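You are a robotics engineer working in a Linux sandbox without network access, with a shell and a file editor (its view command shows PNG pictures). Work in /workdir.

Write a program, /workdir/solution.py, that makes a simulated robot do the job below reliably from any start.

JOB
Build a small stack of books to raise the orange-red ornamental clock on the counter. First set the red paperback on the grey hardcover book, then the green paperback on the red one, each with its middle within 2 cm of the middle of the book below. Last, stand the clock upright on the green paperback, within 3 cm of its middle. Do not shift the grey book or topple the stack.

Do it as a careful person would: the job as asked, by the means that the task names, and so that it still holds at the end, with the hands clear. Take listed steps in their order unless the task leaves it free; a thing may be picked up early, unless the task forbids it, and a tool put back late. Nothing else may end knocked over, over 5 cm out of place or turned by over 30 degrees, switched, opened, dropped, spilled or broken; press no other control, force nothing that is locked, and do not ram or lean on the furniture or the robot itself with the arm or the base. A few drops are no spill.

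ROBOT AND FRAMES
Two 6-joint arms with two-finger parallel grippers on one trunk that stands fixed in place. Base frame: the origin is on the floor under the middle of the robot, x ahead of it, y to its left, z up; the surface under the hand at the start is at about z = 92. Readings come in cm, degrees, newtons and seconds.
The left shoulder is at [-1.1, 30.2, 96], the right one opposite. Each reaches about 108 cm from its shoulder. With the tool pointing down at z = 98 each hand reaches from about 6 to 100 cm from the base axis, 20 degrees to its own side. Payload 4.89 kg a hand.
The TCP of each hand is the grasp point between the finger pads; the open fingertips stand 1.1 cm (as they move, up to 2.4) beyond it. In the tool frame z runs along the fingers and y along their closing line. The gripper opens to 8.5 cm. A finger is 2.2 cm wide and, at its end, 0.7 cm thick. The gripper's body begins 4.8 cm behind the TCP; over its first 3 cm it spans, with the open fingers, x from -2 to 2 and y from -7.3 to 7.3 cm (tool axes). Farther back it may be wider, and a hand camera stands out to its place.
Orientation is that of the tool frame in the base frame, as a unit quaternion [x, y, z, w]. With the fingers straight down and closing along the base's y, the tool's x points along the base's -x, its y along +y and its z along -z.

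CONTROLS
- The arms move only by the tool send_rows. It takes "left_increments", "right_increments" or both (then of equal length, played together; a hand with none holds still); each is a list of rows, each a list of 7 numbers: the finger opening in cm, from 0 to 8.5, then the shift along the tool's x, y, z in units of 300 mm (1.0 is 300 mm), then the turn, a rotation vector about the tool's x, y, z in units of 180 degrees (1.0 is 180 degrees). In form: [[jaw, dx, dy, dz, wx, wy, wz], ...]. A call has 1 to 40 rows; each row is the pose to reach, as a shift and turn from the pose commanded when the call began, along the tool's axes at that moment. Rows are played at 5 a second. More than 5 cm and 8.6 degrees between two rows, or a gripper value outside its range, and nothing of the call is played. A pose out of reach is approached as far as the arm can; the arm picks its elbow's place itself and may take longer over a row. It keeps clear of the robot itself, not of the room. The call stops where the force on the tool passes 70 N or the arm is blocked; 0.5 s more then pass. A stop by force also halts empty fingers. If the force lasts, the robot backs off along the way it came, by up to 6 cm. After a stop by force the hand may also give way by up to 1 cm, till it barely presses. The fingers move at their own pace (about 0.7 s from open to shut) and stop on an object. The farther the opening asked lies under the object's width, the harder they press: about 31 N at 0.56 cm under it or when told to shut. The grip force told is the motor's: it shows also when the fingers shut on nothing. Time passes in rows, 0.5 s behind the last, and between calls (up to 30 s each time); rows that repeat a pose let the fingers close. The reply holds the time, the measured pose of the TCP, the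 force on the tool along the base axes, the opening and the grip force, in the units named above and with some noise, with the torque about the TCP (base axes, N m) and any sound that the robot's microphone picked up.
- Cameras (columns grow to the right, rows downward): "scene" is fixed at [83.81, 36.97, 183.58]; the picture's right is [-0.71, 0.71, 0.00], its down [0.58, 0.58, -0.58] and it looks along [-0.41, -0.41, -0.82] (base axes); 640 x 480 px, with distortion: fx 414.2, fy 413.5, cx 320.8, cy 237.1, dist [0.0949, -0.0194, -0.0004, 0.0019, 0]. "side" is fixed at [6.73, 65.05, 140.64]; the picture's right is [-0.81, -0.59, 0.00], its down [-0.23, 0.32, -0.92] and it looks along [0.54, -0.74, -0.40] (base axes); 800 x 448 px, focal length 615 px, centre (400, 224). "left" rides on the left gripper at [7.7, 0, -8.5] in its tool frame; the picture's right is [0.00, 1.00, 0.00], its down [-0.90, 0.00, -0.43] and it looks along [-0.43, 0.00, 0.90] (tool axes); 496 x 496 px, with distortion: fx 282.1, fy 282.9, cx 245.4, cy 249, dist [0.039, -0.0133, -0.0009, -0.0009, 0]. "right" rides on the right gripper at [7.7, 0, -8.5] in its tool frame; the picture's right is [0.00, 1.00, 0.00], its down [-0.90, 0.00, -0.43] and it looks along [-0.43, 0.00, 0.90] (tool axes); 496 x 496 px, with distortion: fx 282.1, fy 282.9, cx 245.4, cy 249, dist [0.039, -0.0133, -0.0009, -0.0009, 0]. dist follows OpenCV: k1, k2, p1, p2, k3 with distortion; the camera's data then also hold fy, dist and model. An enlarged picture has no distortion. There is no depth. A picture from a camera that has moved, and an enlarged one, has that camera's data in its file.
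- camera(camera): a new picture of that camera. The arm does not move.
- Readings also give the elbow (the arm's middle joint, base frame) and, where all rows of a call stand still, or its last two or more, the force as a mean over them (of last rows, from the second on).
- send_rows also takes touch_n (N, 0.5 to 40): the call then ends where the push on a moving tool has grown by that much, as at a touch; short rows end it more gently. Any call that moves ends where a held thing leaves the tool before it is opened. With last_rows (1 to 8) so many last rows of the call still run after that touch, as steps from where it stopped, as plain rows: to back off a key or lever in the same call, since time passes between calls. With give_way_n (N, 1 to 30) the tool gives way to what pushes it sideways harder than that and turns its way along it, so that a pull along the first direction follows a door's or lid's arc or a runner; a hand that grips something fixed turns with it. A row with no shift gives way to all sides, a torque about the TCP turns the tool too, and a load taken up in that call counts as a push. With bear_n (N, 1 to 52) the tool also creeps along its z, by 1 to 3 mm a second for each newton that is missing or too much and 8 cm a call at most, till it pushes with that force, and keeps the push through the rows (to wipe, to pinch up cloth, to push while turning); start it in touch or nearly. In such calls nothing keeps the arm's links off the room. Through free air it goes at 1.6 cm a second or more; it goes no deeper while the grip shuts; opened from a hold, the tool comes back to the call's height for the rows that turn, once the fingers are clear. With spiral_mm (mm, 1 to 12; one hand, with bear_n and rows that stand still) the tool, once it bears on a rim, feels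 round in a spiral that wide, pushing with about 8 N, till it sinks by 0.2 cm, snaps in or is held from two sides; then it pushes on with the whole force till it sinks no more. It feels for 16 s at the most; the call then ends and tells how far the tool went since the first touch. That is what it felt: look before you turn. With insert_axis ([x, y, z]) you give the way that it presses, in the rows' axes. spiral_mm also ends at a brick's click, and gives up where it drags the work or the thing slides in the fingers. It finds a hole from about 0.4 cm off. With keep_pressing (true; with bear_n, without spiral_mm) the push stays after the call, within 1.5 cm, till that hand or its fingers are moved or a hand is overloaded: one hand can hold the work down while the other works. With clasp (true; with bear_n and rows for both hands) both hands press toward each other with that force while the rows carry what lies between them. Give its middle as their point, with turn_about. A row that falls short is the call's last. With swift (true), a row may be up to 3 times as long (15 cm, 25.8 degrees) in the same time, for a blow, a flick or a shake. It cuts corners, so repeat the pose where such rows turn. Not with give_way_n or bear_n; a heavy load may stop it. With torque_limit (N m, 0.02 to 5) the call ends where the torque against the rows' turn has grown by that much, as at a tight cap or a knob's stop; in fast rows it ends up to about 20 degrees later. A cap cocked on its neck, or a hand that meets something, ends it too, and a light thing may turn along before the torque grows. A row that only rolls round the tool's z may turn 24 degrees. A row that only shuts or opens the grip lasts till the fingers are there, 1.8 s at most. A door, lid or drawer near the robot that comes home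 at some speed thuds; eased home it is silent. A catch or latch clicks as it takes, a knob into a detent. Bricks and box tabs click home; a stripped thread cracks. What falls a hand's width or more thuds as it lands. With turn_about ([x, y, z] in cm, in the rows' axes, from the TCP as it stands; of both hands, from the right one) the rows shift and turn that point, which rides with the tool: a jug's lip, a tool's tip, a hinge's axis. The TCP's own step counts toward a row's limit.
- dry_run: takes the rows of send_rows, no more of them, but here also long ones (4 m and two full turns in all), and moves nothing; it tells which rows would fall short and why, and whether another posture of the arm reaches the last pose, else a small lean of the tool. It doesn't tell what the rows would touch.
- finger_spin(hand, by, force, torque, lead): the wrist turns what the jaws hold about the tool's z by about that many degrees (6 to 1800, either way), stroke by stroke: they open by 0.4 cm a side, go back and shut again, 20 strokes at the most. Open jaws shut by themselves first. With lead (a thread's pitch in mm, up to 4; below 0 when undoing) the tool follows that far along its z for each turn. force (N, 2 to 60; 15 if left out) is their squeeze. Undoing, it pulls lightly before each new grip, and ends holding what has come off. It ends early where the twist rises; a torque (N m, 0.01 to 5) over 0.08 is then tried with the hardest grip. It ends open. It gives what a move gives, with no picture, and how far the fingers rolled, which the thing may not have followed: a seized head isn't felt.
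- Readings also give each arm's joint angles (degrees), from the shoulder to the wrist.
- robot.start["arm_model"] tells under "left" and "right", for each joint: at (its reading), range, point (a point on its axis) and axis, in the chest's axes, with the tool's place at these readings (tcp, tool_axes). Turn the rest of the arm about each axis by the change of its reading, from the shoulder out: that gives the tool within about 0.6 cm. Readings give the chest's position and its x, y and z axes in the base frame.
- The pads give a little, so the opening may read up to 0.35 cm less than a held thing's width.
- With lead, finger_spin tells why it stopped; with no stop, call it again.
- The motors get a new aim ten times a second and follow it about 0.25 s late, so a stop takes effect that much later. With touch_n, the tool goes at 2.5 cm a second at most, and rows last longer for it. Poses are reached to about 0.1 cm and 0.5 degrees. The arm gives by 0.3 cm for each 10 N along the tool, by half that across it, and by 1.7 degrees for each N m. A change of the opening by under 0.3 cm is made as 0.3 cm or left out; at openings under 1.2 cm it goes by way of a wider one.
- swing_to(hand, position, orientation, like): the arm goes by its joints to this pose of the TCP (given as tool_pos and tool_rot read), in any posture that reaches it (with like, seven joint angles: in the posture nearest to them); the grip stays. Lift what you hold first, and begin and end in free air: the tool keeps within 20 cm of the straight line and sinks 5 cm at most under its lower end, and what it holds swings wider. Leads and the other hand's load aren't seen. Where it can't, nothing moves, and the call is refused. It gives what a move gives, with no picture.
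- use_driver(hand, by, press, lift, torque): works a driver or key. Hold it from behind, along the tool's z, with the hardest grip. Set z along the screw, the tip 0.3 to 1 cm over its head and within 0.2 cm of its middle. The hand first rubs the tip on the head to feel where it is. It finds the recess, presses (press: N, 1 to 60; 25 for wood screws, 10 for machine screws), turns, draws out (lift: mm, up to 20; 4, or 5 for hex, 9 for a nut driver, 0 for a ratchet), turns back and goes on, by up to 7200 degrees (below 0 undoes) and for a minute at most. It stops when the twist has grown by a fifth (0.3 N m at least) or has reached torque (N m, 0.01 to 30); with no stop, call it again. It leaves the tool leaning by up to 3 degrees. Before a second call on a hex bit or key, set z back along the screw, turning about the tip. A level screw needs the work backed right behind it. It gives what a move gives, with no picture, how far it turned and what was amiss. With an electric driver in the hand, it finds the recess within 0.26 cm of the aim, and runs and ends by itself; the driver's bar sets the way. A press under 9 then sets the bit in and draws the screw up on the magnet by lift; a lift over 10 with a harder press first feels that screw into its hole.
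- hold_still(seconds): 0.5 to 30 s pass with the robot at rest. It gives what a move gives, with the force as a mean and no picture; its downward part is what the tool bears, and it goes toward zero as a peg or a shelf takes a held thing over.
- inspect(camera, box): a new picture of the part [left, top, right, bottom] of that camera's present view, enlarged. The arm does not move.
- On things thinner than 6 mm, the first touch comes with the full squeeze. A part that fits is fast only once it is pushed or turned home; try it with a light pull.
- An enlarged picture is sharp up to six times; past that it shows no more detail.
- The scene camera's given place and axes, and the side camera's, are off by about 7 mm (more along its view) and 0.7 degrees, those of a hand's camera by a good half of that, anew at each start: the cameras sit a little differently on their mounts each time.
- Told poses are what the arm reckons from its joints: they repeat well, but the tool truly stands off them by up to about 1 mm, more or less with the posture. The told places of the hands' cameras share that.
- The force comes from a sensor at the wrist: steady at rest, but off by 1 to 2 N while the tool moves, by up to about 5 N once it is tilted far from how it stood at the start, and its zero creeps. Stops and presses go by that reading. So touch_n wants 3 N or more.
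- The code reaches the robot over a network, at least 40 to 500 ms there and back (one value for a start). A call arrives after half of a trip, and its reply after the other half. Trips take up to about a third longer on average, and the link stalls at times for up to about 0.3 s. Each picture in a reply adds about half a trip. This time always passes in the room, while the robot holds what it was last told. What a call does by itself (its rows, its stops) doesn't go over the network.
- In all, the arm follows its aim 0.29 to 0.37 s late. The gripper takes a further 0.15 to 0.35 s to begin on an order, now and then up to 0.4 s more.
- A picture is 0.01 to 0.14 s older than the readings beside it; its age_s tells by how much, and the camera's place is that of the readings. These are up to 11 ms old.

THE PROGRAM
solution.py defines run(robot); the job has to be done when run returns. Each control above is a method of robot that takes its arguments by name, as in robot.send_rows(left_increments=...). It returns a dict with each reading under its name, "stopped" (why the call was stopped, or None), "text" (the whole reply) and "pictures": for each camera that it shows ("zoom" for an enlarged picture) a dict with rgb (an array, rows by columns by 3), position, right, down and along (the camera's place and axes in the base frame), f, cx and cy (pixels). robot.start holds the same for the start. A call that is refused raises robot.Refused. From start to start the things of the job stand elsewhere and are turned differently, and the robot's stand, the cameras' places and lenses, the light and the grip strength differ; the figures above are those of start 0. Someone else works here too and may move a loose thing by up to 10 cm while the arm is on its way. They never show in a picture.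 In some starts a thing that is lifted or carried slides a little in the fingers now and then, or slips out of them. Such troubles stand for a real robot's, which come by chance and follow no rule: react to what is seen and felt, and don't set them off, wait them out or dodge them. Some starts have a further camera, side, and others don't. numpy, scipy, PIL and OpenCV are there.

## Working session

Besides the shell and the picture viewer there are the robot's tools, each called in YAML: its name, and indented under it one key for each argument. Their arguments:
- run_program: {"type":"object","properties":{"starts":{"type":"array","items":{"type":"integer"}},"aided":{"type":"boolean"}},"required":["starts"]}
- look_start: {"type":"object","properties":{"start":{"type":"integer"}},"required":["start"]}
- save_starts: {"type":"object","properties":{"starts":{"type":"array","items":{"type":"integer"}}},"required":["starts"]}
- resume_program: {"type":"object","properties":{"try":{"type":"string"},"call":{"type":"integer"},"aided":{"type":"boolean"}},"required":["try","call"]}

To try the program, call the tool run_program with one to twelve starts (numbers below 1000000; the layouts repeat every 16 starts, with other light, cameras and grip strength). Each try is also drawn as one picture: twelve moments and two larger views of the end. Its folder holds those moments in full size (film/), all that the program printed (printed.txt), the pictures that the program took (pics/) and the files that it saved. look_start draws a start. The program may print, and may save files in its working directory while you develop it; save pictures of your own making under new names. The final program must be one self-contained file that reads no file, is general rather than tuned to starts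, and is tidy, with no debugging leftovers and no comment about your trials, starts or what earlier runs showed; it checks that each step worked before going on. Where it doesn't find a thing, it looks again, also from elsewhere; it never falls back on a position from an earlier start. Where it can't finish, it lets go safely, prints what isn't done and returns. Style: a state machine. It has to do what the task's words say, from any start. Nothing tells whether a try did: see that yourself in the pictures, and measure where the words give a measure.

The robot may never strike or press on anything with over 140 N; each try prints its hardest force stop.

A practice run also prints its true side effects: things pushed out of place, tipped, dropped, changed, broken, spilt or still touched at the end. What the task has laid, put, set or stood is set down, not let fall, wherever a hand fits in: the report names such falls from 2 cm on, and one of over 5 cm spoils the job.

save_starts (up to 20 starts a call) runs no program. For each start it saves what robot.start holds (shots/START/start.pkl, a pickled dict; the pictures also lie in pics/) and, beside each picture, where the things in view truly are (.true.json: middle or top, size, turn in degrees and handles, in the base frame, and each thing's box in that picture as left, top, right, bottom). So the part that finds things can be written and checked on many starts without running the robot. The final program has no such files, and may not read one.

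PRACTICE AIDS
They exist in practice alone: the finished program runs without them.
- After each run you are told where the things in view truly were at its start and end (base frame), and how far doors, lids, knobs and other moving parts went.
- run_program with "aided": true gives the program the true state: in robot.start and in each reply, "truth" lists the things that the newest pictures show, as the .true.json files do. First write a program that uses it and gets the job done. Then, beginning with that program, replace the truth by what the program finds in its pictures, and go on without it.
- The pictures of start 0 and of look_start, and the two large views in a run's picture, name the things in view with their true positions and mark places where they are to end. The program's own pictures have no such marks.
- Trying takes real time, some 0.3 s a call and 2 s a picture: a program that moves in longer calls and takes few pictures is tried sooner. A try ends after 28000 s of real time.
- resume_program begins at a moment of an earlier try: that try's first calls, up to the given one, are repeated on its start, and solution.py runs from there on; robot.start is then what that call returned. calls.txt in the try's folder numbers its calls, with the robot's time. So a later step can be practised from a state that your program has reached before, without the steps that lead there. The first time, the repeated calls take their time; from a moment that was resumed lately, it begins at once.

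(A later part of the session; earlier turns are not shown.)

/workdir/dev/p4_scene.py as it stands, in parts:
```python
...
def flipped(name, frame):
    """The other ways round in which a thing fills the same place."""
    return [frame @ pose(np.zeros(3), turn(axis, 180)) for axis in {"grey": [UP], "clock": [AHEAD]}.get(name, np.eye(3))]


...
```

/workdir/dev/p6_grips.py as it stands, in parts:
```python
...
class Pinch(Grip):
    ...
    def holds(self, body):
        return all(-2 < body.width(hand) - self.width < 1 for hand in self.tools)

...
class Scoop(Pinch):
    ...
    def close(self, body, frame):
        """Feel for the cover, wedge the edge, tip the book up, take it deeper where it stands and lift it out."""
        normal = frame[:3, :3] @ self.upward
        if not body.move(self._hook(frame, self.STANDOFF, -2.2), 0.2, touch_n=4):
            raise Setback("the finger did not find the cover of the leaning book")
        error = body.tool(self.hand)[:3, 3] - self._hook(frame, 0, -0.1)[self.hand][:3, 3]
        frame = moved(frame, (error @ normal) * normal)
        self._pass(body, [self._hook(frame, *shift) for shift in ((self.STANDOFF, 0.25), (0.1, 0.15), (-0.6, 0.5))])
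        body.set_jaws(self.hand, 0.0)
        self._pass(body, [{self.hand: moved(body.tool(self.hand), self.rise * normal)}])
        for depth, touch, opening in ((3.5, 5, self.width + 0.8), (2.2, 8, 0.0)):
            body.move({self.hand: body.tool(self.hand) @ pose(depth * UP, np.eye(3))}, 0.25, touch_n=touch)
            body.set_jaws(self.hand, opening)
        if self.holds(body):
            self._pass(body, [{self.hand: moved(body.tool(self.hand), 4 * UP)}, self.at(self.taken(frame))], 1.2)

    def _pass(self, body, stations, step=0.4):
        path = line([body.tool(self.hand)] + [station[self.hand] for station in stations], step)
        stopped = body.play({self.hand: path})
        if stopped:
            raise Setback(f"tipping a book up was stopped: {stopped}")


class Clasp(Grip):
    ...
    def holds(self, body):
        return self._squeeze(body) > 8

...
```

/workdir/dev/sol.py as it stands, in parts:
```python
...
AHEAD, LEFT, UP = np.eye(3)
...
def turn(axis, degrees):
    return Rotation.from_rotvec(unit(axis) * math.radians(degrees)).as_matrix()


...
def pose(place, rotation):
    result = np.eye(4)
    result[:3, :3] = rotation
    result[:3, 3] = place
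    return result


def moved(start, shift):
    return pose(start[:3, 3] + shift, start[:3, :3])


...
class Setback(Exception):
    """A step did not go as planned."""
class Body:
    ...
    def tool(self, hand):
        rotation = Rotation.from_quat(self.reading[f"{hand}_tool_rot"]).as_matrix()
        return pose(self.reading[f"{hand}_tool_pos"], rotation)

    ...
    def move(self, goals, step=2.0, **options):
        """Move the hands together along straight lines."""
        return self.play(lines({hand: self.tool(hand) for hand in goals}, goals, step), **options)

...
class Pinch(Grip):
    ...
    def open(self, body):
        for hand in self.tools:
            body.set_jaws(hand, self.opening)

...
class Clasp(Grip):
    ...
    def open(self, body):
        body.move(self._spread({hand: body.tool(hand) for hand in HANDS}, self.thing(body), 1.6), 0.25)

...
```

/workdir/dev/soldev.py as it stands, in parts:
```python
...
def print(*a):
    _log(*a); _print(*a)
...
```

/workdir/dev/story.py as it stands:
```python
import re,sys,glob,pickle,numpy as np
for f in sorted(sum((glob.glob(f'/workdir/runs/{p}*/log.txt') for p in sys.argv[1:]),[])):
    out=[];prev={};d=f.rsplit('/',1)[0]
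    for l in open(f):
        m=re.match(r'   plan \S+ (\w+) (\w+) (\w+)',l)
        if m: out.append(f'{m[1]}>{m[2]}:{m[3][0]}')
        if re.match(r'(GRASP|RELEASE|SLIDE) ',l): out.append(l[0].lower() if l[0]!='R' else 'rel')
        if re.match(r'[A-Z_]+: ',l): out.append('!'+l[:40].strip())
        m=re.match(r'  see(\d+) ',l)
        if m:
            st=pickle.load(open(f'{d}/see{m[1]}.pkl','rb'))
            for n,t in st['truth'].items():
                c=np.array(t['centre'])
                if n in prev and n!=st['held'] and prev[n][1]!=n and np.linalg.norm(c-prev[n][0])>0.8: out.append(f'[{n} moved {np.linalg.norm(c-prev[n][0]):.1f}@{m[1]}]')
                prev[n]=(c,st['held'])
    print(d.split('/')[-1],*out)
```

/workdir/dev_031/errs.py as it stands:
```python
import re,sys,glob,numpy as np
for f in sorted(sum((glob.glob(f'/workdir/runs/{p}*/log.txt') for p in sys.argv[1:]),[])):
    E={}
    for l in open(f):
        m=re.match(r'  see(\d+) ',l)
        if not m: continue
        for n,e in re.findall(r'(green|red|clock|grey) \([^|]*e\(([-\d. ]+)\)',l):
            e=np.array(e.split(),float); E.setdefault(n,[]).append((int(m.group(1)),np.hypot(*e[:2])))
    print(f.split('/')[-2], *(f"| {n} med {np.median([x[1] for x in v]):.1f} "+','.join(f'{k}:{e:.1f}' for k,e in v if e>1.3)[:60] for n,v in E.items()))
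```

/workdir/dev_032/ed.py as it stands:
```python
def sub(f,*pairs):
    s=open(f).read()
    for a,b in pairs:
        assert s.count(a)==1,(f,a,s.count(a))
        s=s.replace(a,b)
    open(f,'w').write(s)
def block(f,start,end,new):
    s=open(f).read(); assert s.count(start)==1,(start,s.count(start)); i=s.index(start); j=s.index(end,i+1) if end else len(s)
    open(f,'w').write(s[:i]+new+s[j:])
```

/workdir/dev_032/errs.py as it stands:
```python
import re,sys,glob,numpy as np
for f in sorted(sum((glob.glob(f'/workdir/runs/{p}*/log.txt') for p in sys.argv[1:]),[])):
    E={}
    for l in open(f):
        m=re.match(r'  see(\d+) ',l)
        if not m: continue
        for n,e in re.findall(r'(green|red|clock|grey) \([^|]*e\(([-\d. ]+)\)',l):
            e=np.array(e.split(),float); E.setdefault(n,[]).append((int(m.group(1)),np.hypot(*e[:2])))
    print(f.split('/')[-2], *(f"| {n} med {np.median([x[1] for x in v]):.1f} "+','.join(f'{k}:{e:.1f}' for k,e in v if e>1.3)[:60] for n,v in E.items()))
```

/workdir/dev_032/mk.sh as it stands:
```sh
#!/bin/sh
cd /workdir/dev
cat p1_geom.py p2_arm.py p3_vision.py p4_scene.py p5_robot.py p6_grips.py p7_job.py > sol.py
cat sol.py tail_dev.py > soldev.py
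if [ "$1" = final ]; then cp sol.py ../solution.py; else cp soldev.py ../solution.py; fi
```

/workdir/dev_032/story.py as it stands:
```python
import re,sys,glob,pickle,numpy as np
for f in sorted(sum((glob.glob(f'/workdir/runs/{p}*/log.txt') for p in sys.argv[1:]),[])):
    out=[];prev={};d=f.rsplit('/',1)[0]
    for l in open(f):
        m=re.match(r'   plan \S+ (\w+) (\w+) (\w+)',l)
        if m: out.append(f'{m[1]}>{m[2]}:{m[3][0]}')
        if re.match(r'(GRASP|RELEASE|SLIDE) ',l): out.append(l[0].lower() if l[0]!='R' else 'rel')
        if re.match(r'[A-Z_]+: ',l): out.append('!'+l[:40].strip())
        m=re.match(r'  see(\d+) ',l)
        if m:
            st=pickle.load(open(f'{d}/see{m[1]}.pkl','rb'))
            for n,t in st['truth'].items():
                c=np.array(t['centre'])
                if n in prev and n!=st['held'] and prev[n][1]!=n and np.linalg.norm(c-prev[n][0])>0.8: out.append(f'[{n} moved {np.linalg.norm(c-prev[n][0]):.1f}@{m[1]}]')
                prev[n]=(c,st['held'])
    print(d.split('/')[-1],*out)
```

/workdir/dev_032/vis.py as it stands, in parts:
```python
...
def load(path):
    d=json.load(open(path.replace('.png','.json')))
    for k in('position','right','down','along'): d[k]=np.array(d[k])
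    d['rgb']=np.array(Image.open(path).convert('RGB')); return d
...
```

run_program:
  starts: [4,21,7,11,22,38,41,70]
  aided: true

```text
start 4: the program ran to its end; ended at 308 s after 120 calls; force stops 0; side effects: none; picture: runs/034_start4/film.png
truly, at the start (base frame, cm): paperback middle [44.8, -20.0, 100.7], turned 0.0 degrees; book middle [63.8, 6.0, 93.6], turned -180.0 degrees; paperback middle [73.7, 28.0, 93.5], turned 178.0 degrees; ceramic clock middle [92.2, -30.4, 101.3], turned -108.0 degrees; wash temperature dial middle [40.6, -12.1, 81.9], turned to -60.0 degrees (shut -60.0, open 60.0)
truly, at the end (base frame, cm): paperback middle [64.9, 5.4, 96.9], turned 80.0 degrees; book middle [63.8, 6.0, 93.6], turned 137.0 degrees; paperback middle [64.8, 5.4, 100.1], turned -100.0 degrees; ceramic clock middle [65.0, 5.7, 110.9], turned -130.0 degrees; detergent drawer middle [46.6, 17.6, 78.8], slid to 0.0 (shut 0.0, open 15.0)
truly, parts that move: wash temperature dial turns from -60 (shut) to 60 (open) degrees: -60 at the start, -60 to -60 on the way, -60 at the end; detergent drawer slides from 0 (shut) to 150 (open) mm: 0 at the start, 0 to 0 on the way, 0 at the end; wash program dial turns from 0 (shut) to 260 (open) degrees: 0 at the start, 0 to 0 on the way, 0 at the end; washer start button slides from 0 (shut) to 3 (open) mm: -0 at the start, -0 to -0 on the way, -0 at the end; washer power button slides from 0 (shut) to 3 (open) mm: -0 at the start, -0 to -0 on the way, -0 at the end; washer delay button slides from 0 (shut) to 3 (open) mm: -0 at the start, -0 to -0 on the way, -0 at the end; washer extra rinse button slides from 0 (shut) to 3 (open) mm: -0 at the start, -0 to -0 on the way, -0 at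 the end; galley faucet lever turns from 0 (shut) to 45 (open) degrees: 0 at the start, 0 to 0 on the way, 0 at the end
GRASP: the fingers met something on their way to the green paperback
done: the red paperback is on the grey hardcover, 1.1 cm from its middle
done: the green paperback is on the red paperback, 0.0 cm from its middle
done: the clock is on the green paperback, 0.4 cm from its middle

start 21: the program ran to its end; ended at 222 s after 91 calls; force stops 0; side effects: none; picture: runs/034_start21/film.png
truly, at the start (base frame, cm): paperback middle [41.5, -36.6, 100.7], turned 0.0 degrees; book middle [48.8, 1.0, 93.6], turned -180.0 degrees; paperback middle [58.7, 23.0, 93.5], turned 178.0 degrees; ceramic clock middle [89.5, -26.2, 101.3], turned -108.0 degrees
truly, at the end (base frame, cm): paperback middle [49.6, 0.6, 96.9], turned 39.0 degrees; book middle [48.8, 1.0, 93.6], turned 145.0 degrees; paperback middle [49.9, 0.6, 100.1], turned -137.0 degrees; ceramic clock middle [50.0, 0.7, 110.9], turned -133.0 degrees; detergent drawer middle [31.6, 12.6, 78.8], slid to 0.0 (shut 0.0, open 15.0)
truly, parts that move: detergent drawer slides from 0 (shut) to 150 (open) mm: 0 at the start, 0 to 0 on the way, 0 at the end; wash temperature dial turns from -60 (shut) to 60 (open) degrees: -60 at the start, -60 to -60 on the way, -60 at the end; wash program dial turns from 0 (shut) to 260 (open) degrees: 0 at the start, 0 to 0 on the way, 0 at the end; galley faucet lever turns from 0 (shut) to 45 (open) degrees: 0 at the start, 0 to 0 on the way, 0 at the end; galley light switch turns from -6 (shut) to 6 (open) degrees: 6 at the start, 6 to 6 on the way, 6 at the end
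done: the red paperback is on the grey hardcover, 1.0 cm from its middle
done: the green paperback is on the red paperback, 0.3 cm from its middle
done: the clock is on the green paperback, 0.1 cm from its middle

start 7: the program ran to its end; ended at 218 s after 87 calls; force stops 0; side effects: none; picture: runs/034_start7/film.png
truly, at the start (base frame, cm): paperback middle [37.2, -39.0, 100.7], turned 0.0 degrees; book middle [48.8, -4.0, 93.6], turned -180.0 degrees; paperback middle [58.7, 18.0, 93.5], turned 178.0 degrees; ceramic clock middle [59.2, -28.6, 101.3], turned -108.0 degrees
truly, at the end (base frame, cm): paperback middle [49.9, -4.9, 96.9], turned 0.0 degrees; book middle [48.8, -4.0, 93.6], turned 130.0 degrees; paperback middle [50.5, -4.7, 100.1], turned 165.0 degrees; ceramic clock middle [50.5, -5.0, 110.9], turned -132.0 degrees; detergent drawer middle [31.6, 7.6, 78.8], slid to 0.0 (shut 0.0, open 15.0)
truly, parts that move: detergent drawer slides from 0 (shut) to 150 (open) mm: 0 at the start, 0 to 0 on the way, 0 at the end; wash temperature dial turns from -60 (shut) to 60 (open) degrees: -60 at the start, -60 to -60 on the way, -60 at the end; washer soak button slides from 0 (shut) to 3 (open) mm: -0 at the start, -0 to -0 on the way, -0 at the end; galley faucet lever turns from 0 (shut) to 45 (open) degrees: 0 at the start, 0 to 0 on the way, 0 at the end; galley light switch turns from -6 (shut) to 6 (open) degrees: 6 at the start, 6 to 6 on the way, 6 at the end
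done: the red paperback is on the grey hardcover, 1.2 cm from its middle
done: the green paperback is on the red paperback, 0.3 cm from its middle
done: the clock is on the green paperback, 0.3 cm from its middle

start 11: the program ran to its end; ended at 413 s after 182 calls; force stops 0; side effects: none; picture: runs/034_start11/film.png
truly, at the start (base frame, cm): paperback middle [41.6, -41.2, 100.7], turned 0.0 degrees; book middle [53.8, 1.0, 93.6], turned -180.0 degrees; paperback middle [63.7, 23.0, 93.5], turned 178.0 degrees; ceramic clock middle [73.2, -21.8, 101.3], turned -108.0 degrees; detergent drawer middle [36.6, 12.6, 78.8], slid to 0.0 (shut 0.0, open 15.0)
truly, at the end (base frame, cm): paperback middle [54.0, 0.8, 96.9], turned 95.0 degrees; book middle [53.7, 1.0, 93.6], turned -166.0 degrees; paperback middle [54.0, 1.0, 100.1], turned -84.0 degrees; ceramic clock middle [53.9, 1.2, 110.9], turned -132.0 degrees; detergent drawer middle [36.6, 12.6, 78.8], slid to 0.0 (shut 0.0, open 15.0)
truly, parts that move: detergent drawer slides from 0 (shut) to 150 (open) mm: 0 at the start, 0 to 0 on the way, 0 at the end; wash temperature dial turns from -60 (shut) to 60 (open) degrees: -60 at the start, -60 to -60 on the way, -60 at the end; wash program dial turns from 0 (shut) to 260 (open) degrees: 0 at the start, 0 to 0 on the way, 0 at the end; washer soak button slides from 0 (shut) to 3 (open) mm: -0 at the start, -0 to -0 on the way, -0 at the end; galley faucet lever turns from 0 (shut) to 45 (open) degrees: 0 at the start, 0 to 0 on the way, 0 at the end; galley light switch turns from -6 (shut) to 6 (open) degrees: 6 at the start, 6 to 6 on the way, 6 at the end
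done: the red paperback is on the grey hardcover, 0.6 cm from its middle
done: the green paperback is on the red paperback, 0.1 cm from its middle
done: the clock is on the green paperback, 0.4 cm from its middle

start 22: the program ran to its end; ended at 375 s after 140 calls; force stops 0; side effects: none; picture: runs/034_start22/film.png
truly, at the start (base frame, cm): paperback middle [62.2, -104.3, 86.4], turned 142.0 degrees; book middle [48.7, -4.0, 93.6], turned -180.0 degrees; paperback middle [58.7, 18.0, 93.5], turned 178.0 degrees; ceramic clock middle [74.6, -40.8, 101.3], turned -108.0 degrees; detergent drawer middle [31.6, 7.6, 78.8], slid to 0.0 (shut 0.0, open 15.0); wash temperature dial middle [25.6, -22.1, 81.9], turned to -60.0 degrees (shut -60.0, open 60.0)
truly, at the end (base frame, cm): paperback middle [49.0, -4.2, 96.9], turned -74.0 degrees; book middle [48.7, -4.0, 93.6], turned 114.0 degrees; paperback middle [49.2, -4.5, 100.1], turned 106.0 degrees; ceramic clock middle [49.1, -4.4, 110.9], turned -132.0 degrees; wash temperature dial middle [25.6, -22.1, 81.9], turned to -60.0 degrees (shut -60.0, open 60.0); detergent drawer middle [31.6, 7.6, 78.8], slid to 0.0 (shut 0.0, open 15.0)
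truly, parts that move: detergent drawer slides from 0 (shut) to 150 (open) mm: 0 at the start, 0 to 0 on the way, 0 at the end; wash temperature dial turns from -60 (shut) to 60 (open) degrees: -60 at the start, -60 to -60 on the way, -60 at the end; tester plus contact arm turns from 0 (shut) to 100 (open) degrees: 100 at the start, 100 to 100 on the way, 100 at the end; charging dock switch turns from -25 (shut) to 25 (open) degrees: -25 at the start, -25 to -25 on the way, -25 at the end; tester button slides from 0 (shut) to 3 (open) mm: -0 at the start, -0 to -0 on the way, -0 at the end; ultrasonic cleaner lid turns from 0 (shut) to 100 (open) degrees: -0 at the start, -0 to -0 on the way, -0 at the end; wash program dial turns from 0 (shut) to 260 (open) degrees: 0 at the start, 0 to 0 on the way, 0 at the end; galley light switch turns from -6 (shut) to 6 (open) degrees: 6 at the start, 6 to 6 on the way, 6 at the end
CARRY: the red paperback left the grip
done: the red paperback is on the grey hardcover, 0.5 cm from its middle
done: the green paperback is on the red paperback, 0.3 cm from its middle
done: the clock is on the green paperback, 0.2 cm from its middle

start 38: the program ran to its end; ended at 276 s after 113 calls; force stops 0; side effects: none; picture: runs/034_start38/film.png
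truly, at the start (base frame, cm): paperback middle [62.2, -104.3, 86.4], turned 142.0 degrees; book middle [48.7, -4.0, 93.6], turned -180.0 degrees; paperback middle [58.7, 18.0, 93.5], turned 178.0 degrees; ceramic clock middle [74.6, -40.8, 101.3], turned -108.0 degrees; wash program dial middle [25.4, -35.0, 79.7], turned to 0.0 degrees (shut 0.0, open 260.0)
truly, at the end (base frame, cm): paperback middle [48.9, -4.1, 96.9], turned 103.0 degrees; book middle [48.8, -4.0, 93.6], turned 112.0 degrees; paperback middle [49.1, -4.3, 100.1], turned 75.0 degrees; ceramic clock middle [48.9, -4.3, 110.9], turned -134.0 degrees; wash temperature dial middle [25.6, -22.1, 81.9], turned to -60.0 degrees (shut -60.0, open 60.0)
truly, parts that move: wash program dial turns from 0 (shut) to 260 (open) degrees: 0 at the start, 0 to 0 on the way, 0 at the end; detergent drawer slides from 0 (shut) to 150 (open) mm: 0 at the start, 0 to 0 on the way, 0 at the end; wash temperature dial turns from -60 (shut) to 60 (open) degrees: -60 at the start, -60 to -60 on the way, -60 at the end; tester plus contact arm turns from 0 (shut) to 100 (open) degrees: 100 at the start, 100 to 100 on the way, 100 at the end; tester button slides from 0 (shut) to 3 (open) mm: -0 at the start, -0 to -0 on the way, -0 at the end; charging dock switch turns from -25 (shut) to 25 (open) degrees: -25 at the start, -25 to -25 on the way, -25 at the end; ultrasonic cleaner lid turns from 0 (shut) to 100 (open) degrees: -0 at the start, -0 to -0 on the way, -0 at the end; washer start button slides from 0 (shut) to 3 (open) mm: -0 at the start, -0 to -0 on the way, -0 at the end
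done: the red paperback is on the grey hardcover, 0.5 cm from its middle
done: the green paperback is on the red paperback, 0.5 cm from its middle
done: the clock is on the green paperback, 0.2 cm from its middle

start 41: the program ran to its end; ended at 236 s after 96 calls; force stops 0; side effects: none; picture: runs/034_start41/film.png
truly, at the start (base frame, cm): paperback middle [45.1, -37.2, 100.7], turned 0.0 degrees; book middle [48.8, 6.0, 93.6], turned -180.0 degrees; paperback middle [58.7, 28.0, 93.5], turned 178.0 degrees; ceramic clock middle [70.9, -27.6, 101.3], turned -108.0 degrees
truly, at the end (base frame, cm): paperback middle [49.1, 5.7, 96.9], turned -67.0 degrees; book middle [48.7, 6.0, 93.6], turned 119.0 degrees; paperback middle [49.1, 5.8, 100.1], turned 112.0 degrees; ceramic clock middle [49.4, 5.4, 110.9], turned -133.0 degrees
truly, parts that move: detergent drawer slides from 0 (shut) to 150 (open) mm: 0 at the start, 0 to 0 on the way, 0 at the end; wash temperature dial turns from -60 (shut) to 60 (open) degrees: -60 at the start, -60 to -60 on the way, -60 at the end; tester plus contact arm turns from 0 (shut) to 100 (open) degrees: 100 at the start, 100 to 100 on the way, 100 at the end; galley faucet lever turns from 0 (shut) to 45 (open) degrees: 0 at the start, 0 to 0 on the way, 0 at the end; galley light switch turns from -6 (shut) to 6 (open) degrees: 6 at the start, 6 to 6 on the way, 6 at the end
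done: the red paperback is on the grey hardcover, 0.7 cm from its middle
done: the green paperback is on the red paperback, 0.1 cm from its middle
done: the clock is on the green paperback, 0.3 cm from its middle

start 70: the program ran to its end; ended at 409 s after 177 calls; force stops 0; side effects: none; picture: runs/034_start70/film.png
truly, at the start (base frame, cm): paperback middle [62.2, -104.3, 86.4], turned 142.0 degrees; book middle [48.7, -4.0, 93.6], turned -180.0 degrees; paperback middle [58.7, 18.0, 93.5], turned 178.0 degrees; ceramic clock middle [74.6, -40.8, 101.3], turned -108.0 degrees; red fuse middle [35.0, -82.0, 82.5], turned 90.0 degrees; detergent drawer middle [31.6, 7.6, 78.8], slid to 0.0 (shut 0.0, open 15.0)
truly, at the end (base frame, cm): paperback middle [49.0, -3.9, 96.9], turned -98.0 degrees; book middle [48.8, -4.0, 93.6], turned -105.0 degrees; paperback middle [49.3, -3.3, 100.1], turned -96.0 degrees; ceramic clock middle [49.1, -3.0, 110.9], turned -133.0 degrees; detergent drawer middle [31.6, 7.6, 78.8], slid to 0.0 (shut 0.0, open 15.0)
truly, parts that move: detergent drawer slides from 0 (shut) to 150 (open) mm: 0 at the start, 0 to 0 on the way, 0 at the end; wash temperature dial turns from -60 (shut) to 60 (open) degrees: -60 at the start, -60 to -60 on the way, -60 at the end; tester plus contact arm turns from 0 (shut) to 100 (open) degrees: 100 at the start, 100 to 100 on the way, 100 at the end; tester button slides from 0 (shut) to 3 (open) mm: -0 at the start, -0 to -0 on the way, -0 at the end; charging dock switch turns from -25 (shut) to 25 (open) degrees: -25 at the start, -25 to -25 on the way, -25 at the end; ultrasonic cleaner lid turns from 0 (shut) to 100 (open) degrees: -0 at the start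, -0 to -0 on the way, -0 at the end; wash program dial turns from 0 (shut) to 260 (open) degrees: 0 at the start, 0 to 0 on the way, 0 at the end; washer power button slides from 0 (shut) to 3 (open) mm: -0 at the start, -0 to -0 on the way, -0 at the end
GRASP: tipping a book up was stopped: stopped in row 12 (right hand): the held thing left the tool; the commanded pose is now the measured one
GRASP: the fingers met something on their way to the red paperback
GRASP: the fingers met something on their way to the green paperback
done: the red paperback is on the grey hardcover, 0.3 cm from its middle
done: the green paperback is on the red paperback, 0.7 cm from its middle
done: the clock is on the green paperback, 0.5 cm from its middle
```

```bash
cd /workdir/dev; python3 story.py 034; python3 errs.py 034 | cut -c1-220; cat short.py; for s in 4 70; do echo == $s; grep -B7 -A1 'GRASP: ' ../runs/034_start$s/log.txt | sed 's/kept([^)]*)/kept/g' | cut -c1-330; done
```

```text
034_start11 red>grey:P g rel green>red:C g [red moved 3.9@8] rel green>None:C g rel red>grey:C g rel green>red:C g rel clock>green:P g rel
034_start21 red>grey:P g rel green>red:C g rel clock>green:P g rel
034_start22 red>grey:S g !CARRY: the red paperback left the grip red>grey:C g rel green>red:C g rel clock>green:P g rel
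034_start38 red>grey:S g rel green>red:C g rel clock>green:P g rel
034_start4 red>grey:P g rel green>red:C g !GRASP: the fingers met something on thei [green moved 7.6@11] green>red:C g rel clock>green:P g rel
034_start41 red>grey:P g rel green>red:C [green moved 8.8@7] green>red:C g rel clock>green:P g rel
034_start7 red>grey:P g rel green>red:C g rel clock>green:P g rel
034_start70 red>grey:S g !GRASP: tipping a book up was stopped: st [red moved 5.1@5] red>grey:P g !GRASP: the fingers met something on thei red>grey:P g rel green>red:C g !GRASP: the fingers met something on thei [green moved 5.8@21] green>red:C g rel clock>green:P g rel
034_start11 | green med 0.2  | red med 0.3 8:3.6,9:3.6 | clock med 0.3  | grey med 0.3 
034_start21 | green med 0.2  | red med 0.2  | grey med 0.2  | clock med 0.6 
034_start22 | green med 0.4  | red med 0.4 0:12.2,1:1.6,5:1.6,6:1.6 | clock med 0.4  | grey med 0.3 
034_start38 | green med 0.5  | red med 0.2 0:10.9,1:7.9 | clock med 0.6  | grey med 0.7 
034_start4 | green med 0.4  | red med 0.3  | grey med 0.5 15:2.1,16:2.1,17:2.3,18:2.3 | clock med 1.0 
034_start41 | green med 0.1  | red med 0.1  | clock med 0.2  | grey med 0.2 
034_start7 | green med 0.5  | red med 0.7  | clock med 0.5  | grey med 0.7 
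034_start70 | green med 0.8  | clock med 1.0 5:1.3,6:1.3,9:1.3,10:1.3,11:1.3,13:1.3,14:1.3 | grey med 0.9  | red med 0.3 1:4.4,7:3.5,8:4.8,9:5.3,10:5.3,11:5.3
import sys,re
# compact view of a log: only states, plans and things that are off
def short(run,n=60,skip=0):
    out=[]
    for l in open(f'/workdir/runs/{run}/log.txt'):
        l=l.rstrip()
        if l.startswith('  #'):
            if 'stopped' in l and 'as much as was asked' not in l or "['" in l: out.append(l[:260])
            continue
        if l.startswith('  see'):
            head,rest=re.match(r'  (see\d+ #\d+) \S+ (.*)',l).groups(); bad=[]
            for p in rest.split(' | '):
                e=re.search(r' e\((.*?)\)',p); s=re.search(r' s(\d+) ',p)
                if 'MISSING' in p or (e and max(abs(float(x)) for x in e.group(1).split())>0.95) : bad.append(p)
            if bad: out.append(f'  {head} '+' | '.join(bad))
        elif l.startswith('   plan'): out.append(l[:110])
        elif l.startswith('     in hand'): out[-1]+=' '+l.strip()[8:].split('] [')[0]+']'
        elif re.match(r'[A-Z_]+ \w+$',l):
            w=l.split()[0][:5].lower()
            if out and out[-1].startswith('>'): out[-1]+=' '+w
            else: out.append('> '+w)
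        else: out.append(l)
    print('==',run); print('\n'.join(out[skip:skip+n]))
if __name__=='__main__':
    for r in sys.argv[2:]: short(r,int(sys.argv[1]))
== 4
  #46 t113.8 rows 27 l[73.98, 36.1, 100.97] F[2.5, 0.4, 0.1] w8.52  
  #47 t123.0 rows 40 r[74.52, 9.68, 109.55] F[-0.2, 1.3, 0.1] w8.52  
  #48 t127.0 rows 15 r[74.13, 19.79, 100.9] F[-0.4, 1.0, 0.2] w8.52  
  see10 #51 1.0s green (74.0 28.0 93.5) s0 q0.95/213 d0.33 e(0.3 -0.0 -0.0) | red (64.9 5.2 96.9) s0 q0.78/57 d1.37 e(-0.0 -0.2 -0.0) | clock (92.7 -31.4 101.3) s0 q0.61/31 d2.23 e(0.5 -1.0 -0.0) | grey (64.0 5.5 93.6) s0 q0.80/215 d0.79 e(0.2 -0.5 -0.0)
GRASP green
  #52 t131.2 rows 1 l[74.02, 36.24, 100.98] F[1.8, 0.0, -0.2] w8.52 r[73.91, 19.91, 100.97] F[0.1, 1.1, -0.1] w8.52  
  #53 t134.6 rows 15 l[73.97, 36.17, 96.17] F[1.7, 0.7, -0.1] w8.52 r[73.96, 19.81, 96.43] F[-0.3, 1.3, 0.8] w8.52 stopped in row 12 (right hand): the force on the tool changed by as much as was asked; the commanded pose now  
GRASP: the fingers met something on their way to the green paperback
RECOVER green
== 70
  #18 t44.6 rows 1 r[65.82, -100.42, 109.87] F[-1.9, 1.2, 3.4] w8.51  
  #19 t52.8 rows 37 r[65.44, -102.26, 91.98] F[-1.6, 1.6, 3.5] w8.51  
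  #20 t55.2 rows 8 r[66.17, -102.86, 88.53] F[-1.9, 1.6, 3.6] w8.51  
  #21 t57.6 rows 19 r[66.46, -103.19, 87.43] F[-1.7, 1.0, 3.9] w8.51 stopped in row 8 (right hand): the force on the tool changed by as much as was asked; the commanded pose now l 
  #22 t60.3 rows 9 r[64.71, -105.21, 88.01] F[-0.5, 1.9, 2.3] w8.51  
  #23 t62.5 rows 3 r[64.68, -105.14, 88.69] F[-0.5, 2.2, 12.5] w5.88  
  #24 t66.0 rows 14 r[63.53, -104.39, 92.03] F[-1.8, 1.5, 0.5] w3.39 stopped in row 12 (right hand): the held thing left the tool; the commanded pose is now the measured one 
GRASP: tipping a book up was stopped: stopped in row 12 (right hand): the held thing left the tool; the commanded pose is now the measured one
RECOVER red
--
   plan 1.8s red grey Pinch ['right'] cost 0.0 (0, 1) [ 0.28  0.17 -0.94]
APPROACH red
  #44 t120.3 rows 8 r[55.71, -103.82, 99.34] F[0.4, -1.5, -0.7] w6.44  
  see9 #47 2.0s green (58.9 18.9 93.5) s0 q0.91/74 d0.59 e(0.2 0.9 0.0) | red (58.5 -101.3 89.1) s19 q0.93/184 d0.66 e(0.6 5.3 1.1) | clock (74.7 -39.5 101.3) s0 q0.81/108 d1.41 e(0.1 1.3 0.0) | grey (48.8 -3.0 93.6) s0 q0.79/369 d0.67 e(0.1 1.0 0.0)
GRASP red
  #48 t124.5 rows 1 r[55.64, -103.28, 99.35] F[0.0, -1.8, -0.6] w6.44  
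  #49 t127.2 rows 18 r[56.55, -102.61, 96.06] F[-0.4, -0.5, 1.8] w6.44 stopped in row 10 (right hand): the force on the tool changed by as much as was asked; the commanded pose now  
GRASP: the fingers met something on their way to the red paperback
RECOVER red
--
  #98 t236.1 rows 27 l[58.93, 27.03, 100.91] F[-0.7, 0.7, 1.0] w8.51  
  #99 t245.0 rows 40 r[59.38, 6.5, 106.89] F[0.1, -1.2, -1.2] w8.51  
  #100 t247.1 rows 6 r[58.99, 10.74, 100.94] F[-0.2, -1.0, -1.2] w8.51  
  see20 #103 0.1s green (58.7 18.5 93.5) s0 q0.81/214 d0.45 e(0.0 0.5 0.0) | red (49.1 -3.3 96.9) s0 q0.90/42 d0.72 e(0.0 0.2 -0.0) | clock (74.8 -39.7 101.3) s0 q0.80/73 d1.95 e(0.2 1.1 -0.0) | grey (48.7 -3.0 93.6) s0 q0.78/123 d0.78 e(-0.1 1.0 -0.0)
GRASP green
  #104 t249.4 rows 1 l[58.7, 26.78, 100.95] F[-0.5, 1.0, 0.7] w8.51 r[58.72, 10.33, 100.97] F[0.4, -1.1, -1.1] w8.51  
  #105 t252.5 rows 15 l[58.69, 26.71, 96.55] F[-0.7, 0.5, 1.3] w8.51 r[58.75, 10.38, 96.57] F[0.2, -1.0, -1.7] w8.51 stopped in row 12 (left hand): the force on the tool changed by as much as was asked; the commanded pose now l 
GRASP: the fingers met something on their way to the green paperback
RECOVER green
```

```bash
cd /workdir/dev; grep -B9 -A8 'CARRY: ' ../runs/034_start22/log.txt | sed 's/kept([^)]*)/kept/g' | cut -c1-300; python3 - <<'E'
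import pickle,numpy as np
for k in range(3,13):
    st=pickle.load(open(f'/workdir/runs/034_start70/see{k}.pkl','rb')); print(k,st['truth']['red']['centre'],st['truth']['red'].get('yaw'),st['frames'].get('red',np.eye(4))[:3,3].round(1))
E
```

```text
  #31 t102.4 rows 35 r[58.07, -51.27, 109.18] F[0.5, -3.4, -2.3] w3.4  
  see5 #34 2.1s green (58.9 17.6 93.5) s0 q0.93/162 d0.53 e(0.2 -0.4 -0.0) | red (54.9 -52.8 106.5) s43 q0.55/63 d2.85 e(1.5 -0.4 0.4) | clock (74.6 -41.4 101.3) s0 q0.75/160 d1.61 e(-0.0 -0.6 -0.0) | grey (48.8 -4.3 93.6) s0 q0.89/399 d0.60 e(0.1 -0.3 -0.0)
     in hand [3.  3.3 0. ] [-0. -1. -0.]
CARRY red
  #35 t111.2 rows 18 r[54.74, -25.48, 107.81] F[-0.1, -3.1, -2.3] w3.4  
  see6 #38 3.7s green (58.9 17.5 93.5) s0 q0.92/162 d0.53 e(0.2 -0.5 -0.0) | red (51.6 -27.6 105.5) s38 q0.55/75 d4.98 e(1.6 -0.1 0.2) | clock (74.6 -41.5 101.3) s0 q0.74/106 d1.73 e(0.0 -0.7 -0.0) | grey (48.8 -4.3 93.6) s0 q0.85/399 d0.67 e(0.1 -0.3 -0.0)
     in hand [3.  3.3 0. ] [-0. -1. -0.]
CARRY red
  #39 t119.1 rows 17 r[53.58, -16.54, 107.39] F[-0.2, -3.0, 0.8] w0.0 stopped in row 8 (right hand): the held thing left the tool; the commanded pose is now the measured one 
CARRY: the red paperback left the grip
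RECOVER red
  #40 t122.2 rows 3 r[53.57, -16.54, 107.4] F[-0.3, -3.5, 0.8] w8.48  
  #41 t124.7 rows 7 r[53.76, -13.41, 113.6] F[-0.3, -3.2, 0.8] w8.48  
  see7 #44 4.8s green (58.9 17.5 93.5) s0 q0.92/162 d0.53 e(0.2 -0.5 -0.0) | red (49.1 -23.7 93.7) s0 q0.96/204 d0.31 e(0.2 0.5 0.0) | clock (74.8 -41.1 101.3) s0 q0.70/186 d1.22 e(0.2 -0.3 0.0) | grey (48.8 -4.2 93.6) s0 q0.80/368 d0.71 e(0.1 -0.2 -0.0)
SURVEY red
  #45 t134.0 rows 7 l[48.88, 16.61, 118.01] F[0.2, 1.7, 1.6] w8.52  
  #46 t139.9 rows 24 r[49.26, -26.01, 116.77] F[-0.8, 1.8, -1.5] w8.48  
LOOK red
3 [62.2, -104.3, 86.4] 142.0 [  62.3 -104.2   86.5]
4 [62.2, -104.3, 86.4] 142.0 [  62.2 -104.3   86.4]
5 [57.9, -106.6, 88.0] -142.0 [  60.7 -104.8   98.5]
6 [57.9, -106.6, 88.0] -142.0 [0. 0. 0.]
7 [57.9, -106.6, 88.0] -142.0 [  58.2 -102.    88.6]
8 [57.9, -106.6, 88.0] -142.0 [  58.6 -103.2   88.4]
9 [57.9, -106.6, 88.0] -142.0 [  58.8 -101.9   89. ]
10 [57.9, -106.6, 88.0] -142.0 [  58.5 -101.3   89.1]
11 [57.9, -106.6, 88.0] -142.0 [  58.5 -101.3   89.1]
12 [57.9, -106.6, 88.0] -142.0 [  58.5 -101.3   89.1]
```

View /workdir/runs/034_start22/film.png

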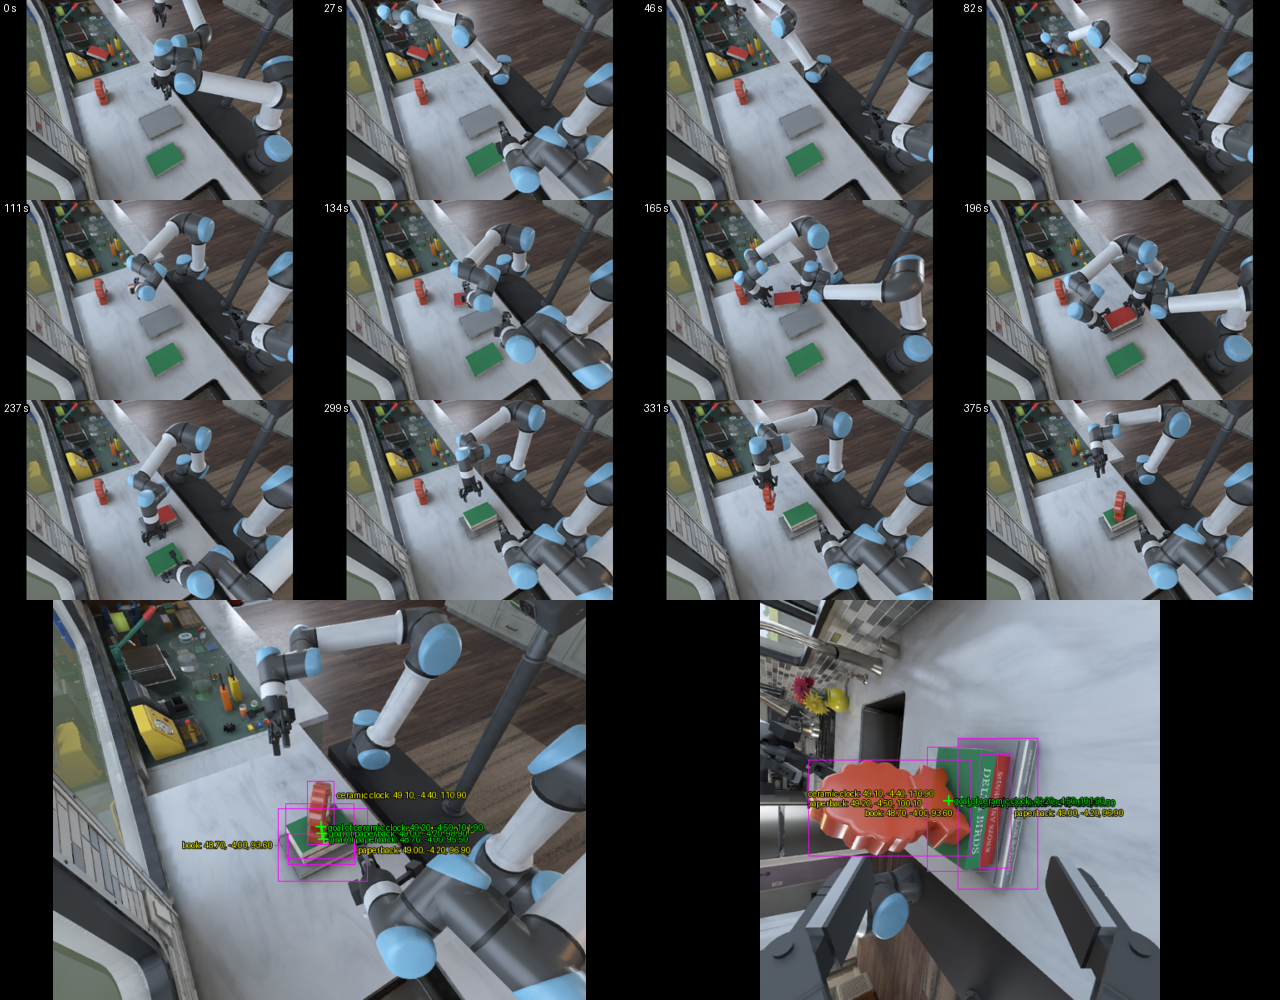

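```bash
cd /workdir/dev; python3 - <<'E'
from ed import *
sub('p6_grips.py',('''        self._pass(body, [{self.hand: moved(body.tool(self.hand), self.rise * normal)}])
''','''        body.move({self.hand: moved(body.tool(self.hand), self.rise * normal)}, 0.4)
        if not self.holds(body):
            raise Setback("the leaning book did not come up between the fingers")
'''))
sub('p4_scene.py',('''    return [frame @ pose(np.zeros(3), turn(axis, 180)) for axis in {"grey": [UP], "clock": [AHEAD]}.get(name, np.eye(3))]
''','''    flips = {"grey": [UP], "clock": [AHEAD]}.get(name, (AHEAD, LEFT, UP))
    return [frame @ pose(np.zeros(3), turn(axis, 180)) for axis in flips]
'''))
E
grep -h -A3 'w5\.[0-9]* *$' ../runs/031_start*/log.txt ../runs/034_start{22,38}/log.txt ../runs/033_start6/log.txt | grep -A1 -E 'r\[6[0-9.]*, -10.* rows 3|rows 3 r\[6[0-9.]*, -10' | cut -c1-120 | head -24; ./mk.sh; awk 'length>120 {print FILENAME": "FNR": "$0}' p*.py; python3 mock.py 6 | tail -2; rm -rf /workdir/dev_035; cp -r /workdir/dev /workdir/dev_035
```

```text
  #22 t63.0 rows 3 r[64.4, -104.63, 88.84] F[1.0, 1.5, 7.9] w5.48  
  #23 t66.8 rows 14 r[62.9, -103.57, 93.54] F[-0.2, 0.4, -2.9] w3.4  
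--
  #25 t71.8 rows 3 r[62.63, -104.74, 92.29] F[0.7, 0.4, 0.3] w4.22  
--
--
  #24 t75.9 rows 3 r[65.29, -104.91, 88.96] F[2.0, 3.0, 16.2] w5.6  
  #25 t79.8 rows 14 r[63.79, -104.18, 93.06] F[0.3, -2.6, -2.7] w3.4  
--
  #27 t84.0 rows 3 r[63.64, -104.76, 92.46] F[0.8, -2.0, 0.3] w4.28  
--
--
  #23 t59.7 rows 3 r[64.4, -104.62, 88.82] F[0.0, 1.0, 8.3] w5.55  
  #24 t63.5 rows 14 r[62.92, -103.6, 93.47] F[0.5, 0.3, -2.8] w3.4  
--
  #26 t68.1 rows 3 r[62.64, -104.75, 92.29] F[0.1, 0.4, 0.3] w4.14  
--
--
  #24 t68.8 rows 3 r[64.02, -104.82, 88.86] F[0.5, 1.3, 9.8] w5.36  
  #25 t72.5 rows 14 r[62.49, -103.93, 93.46] F[-0.2, 0.5, -3.1] w3.46  
--
  #27 t76.8 rows 3 r[62.2, -105.0, 92.22] F[-0.3, 0.8, 0.7] w4.18  
--
done: the clock is on the green paperback, 0.0 cm from its middle
6 rows 736 calls 58 5.7s
```

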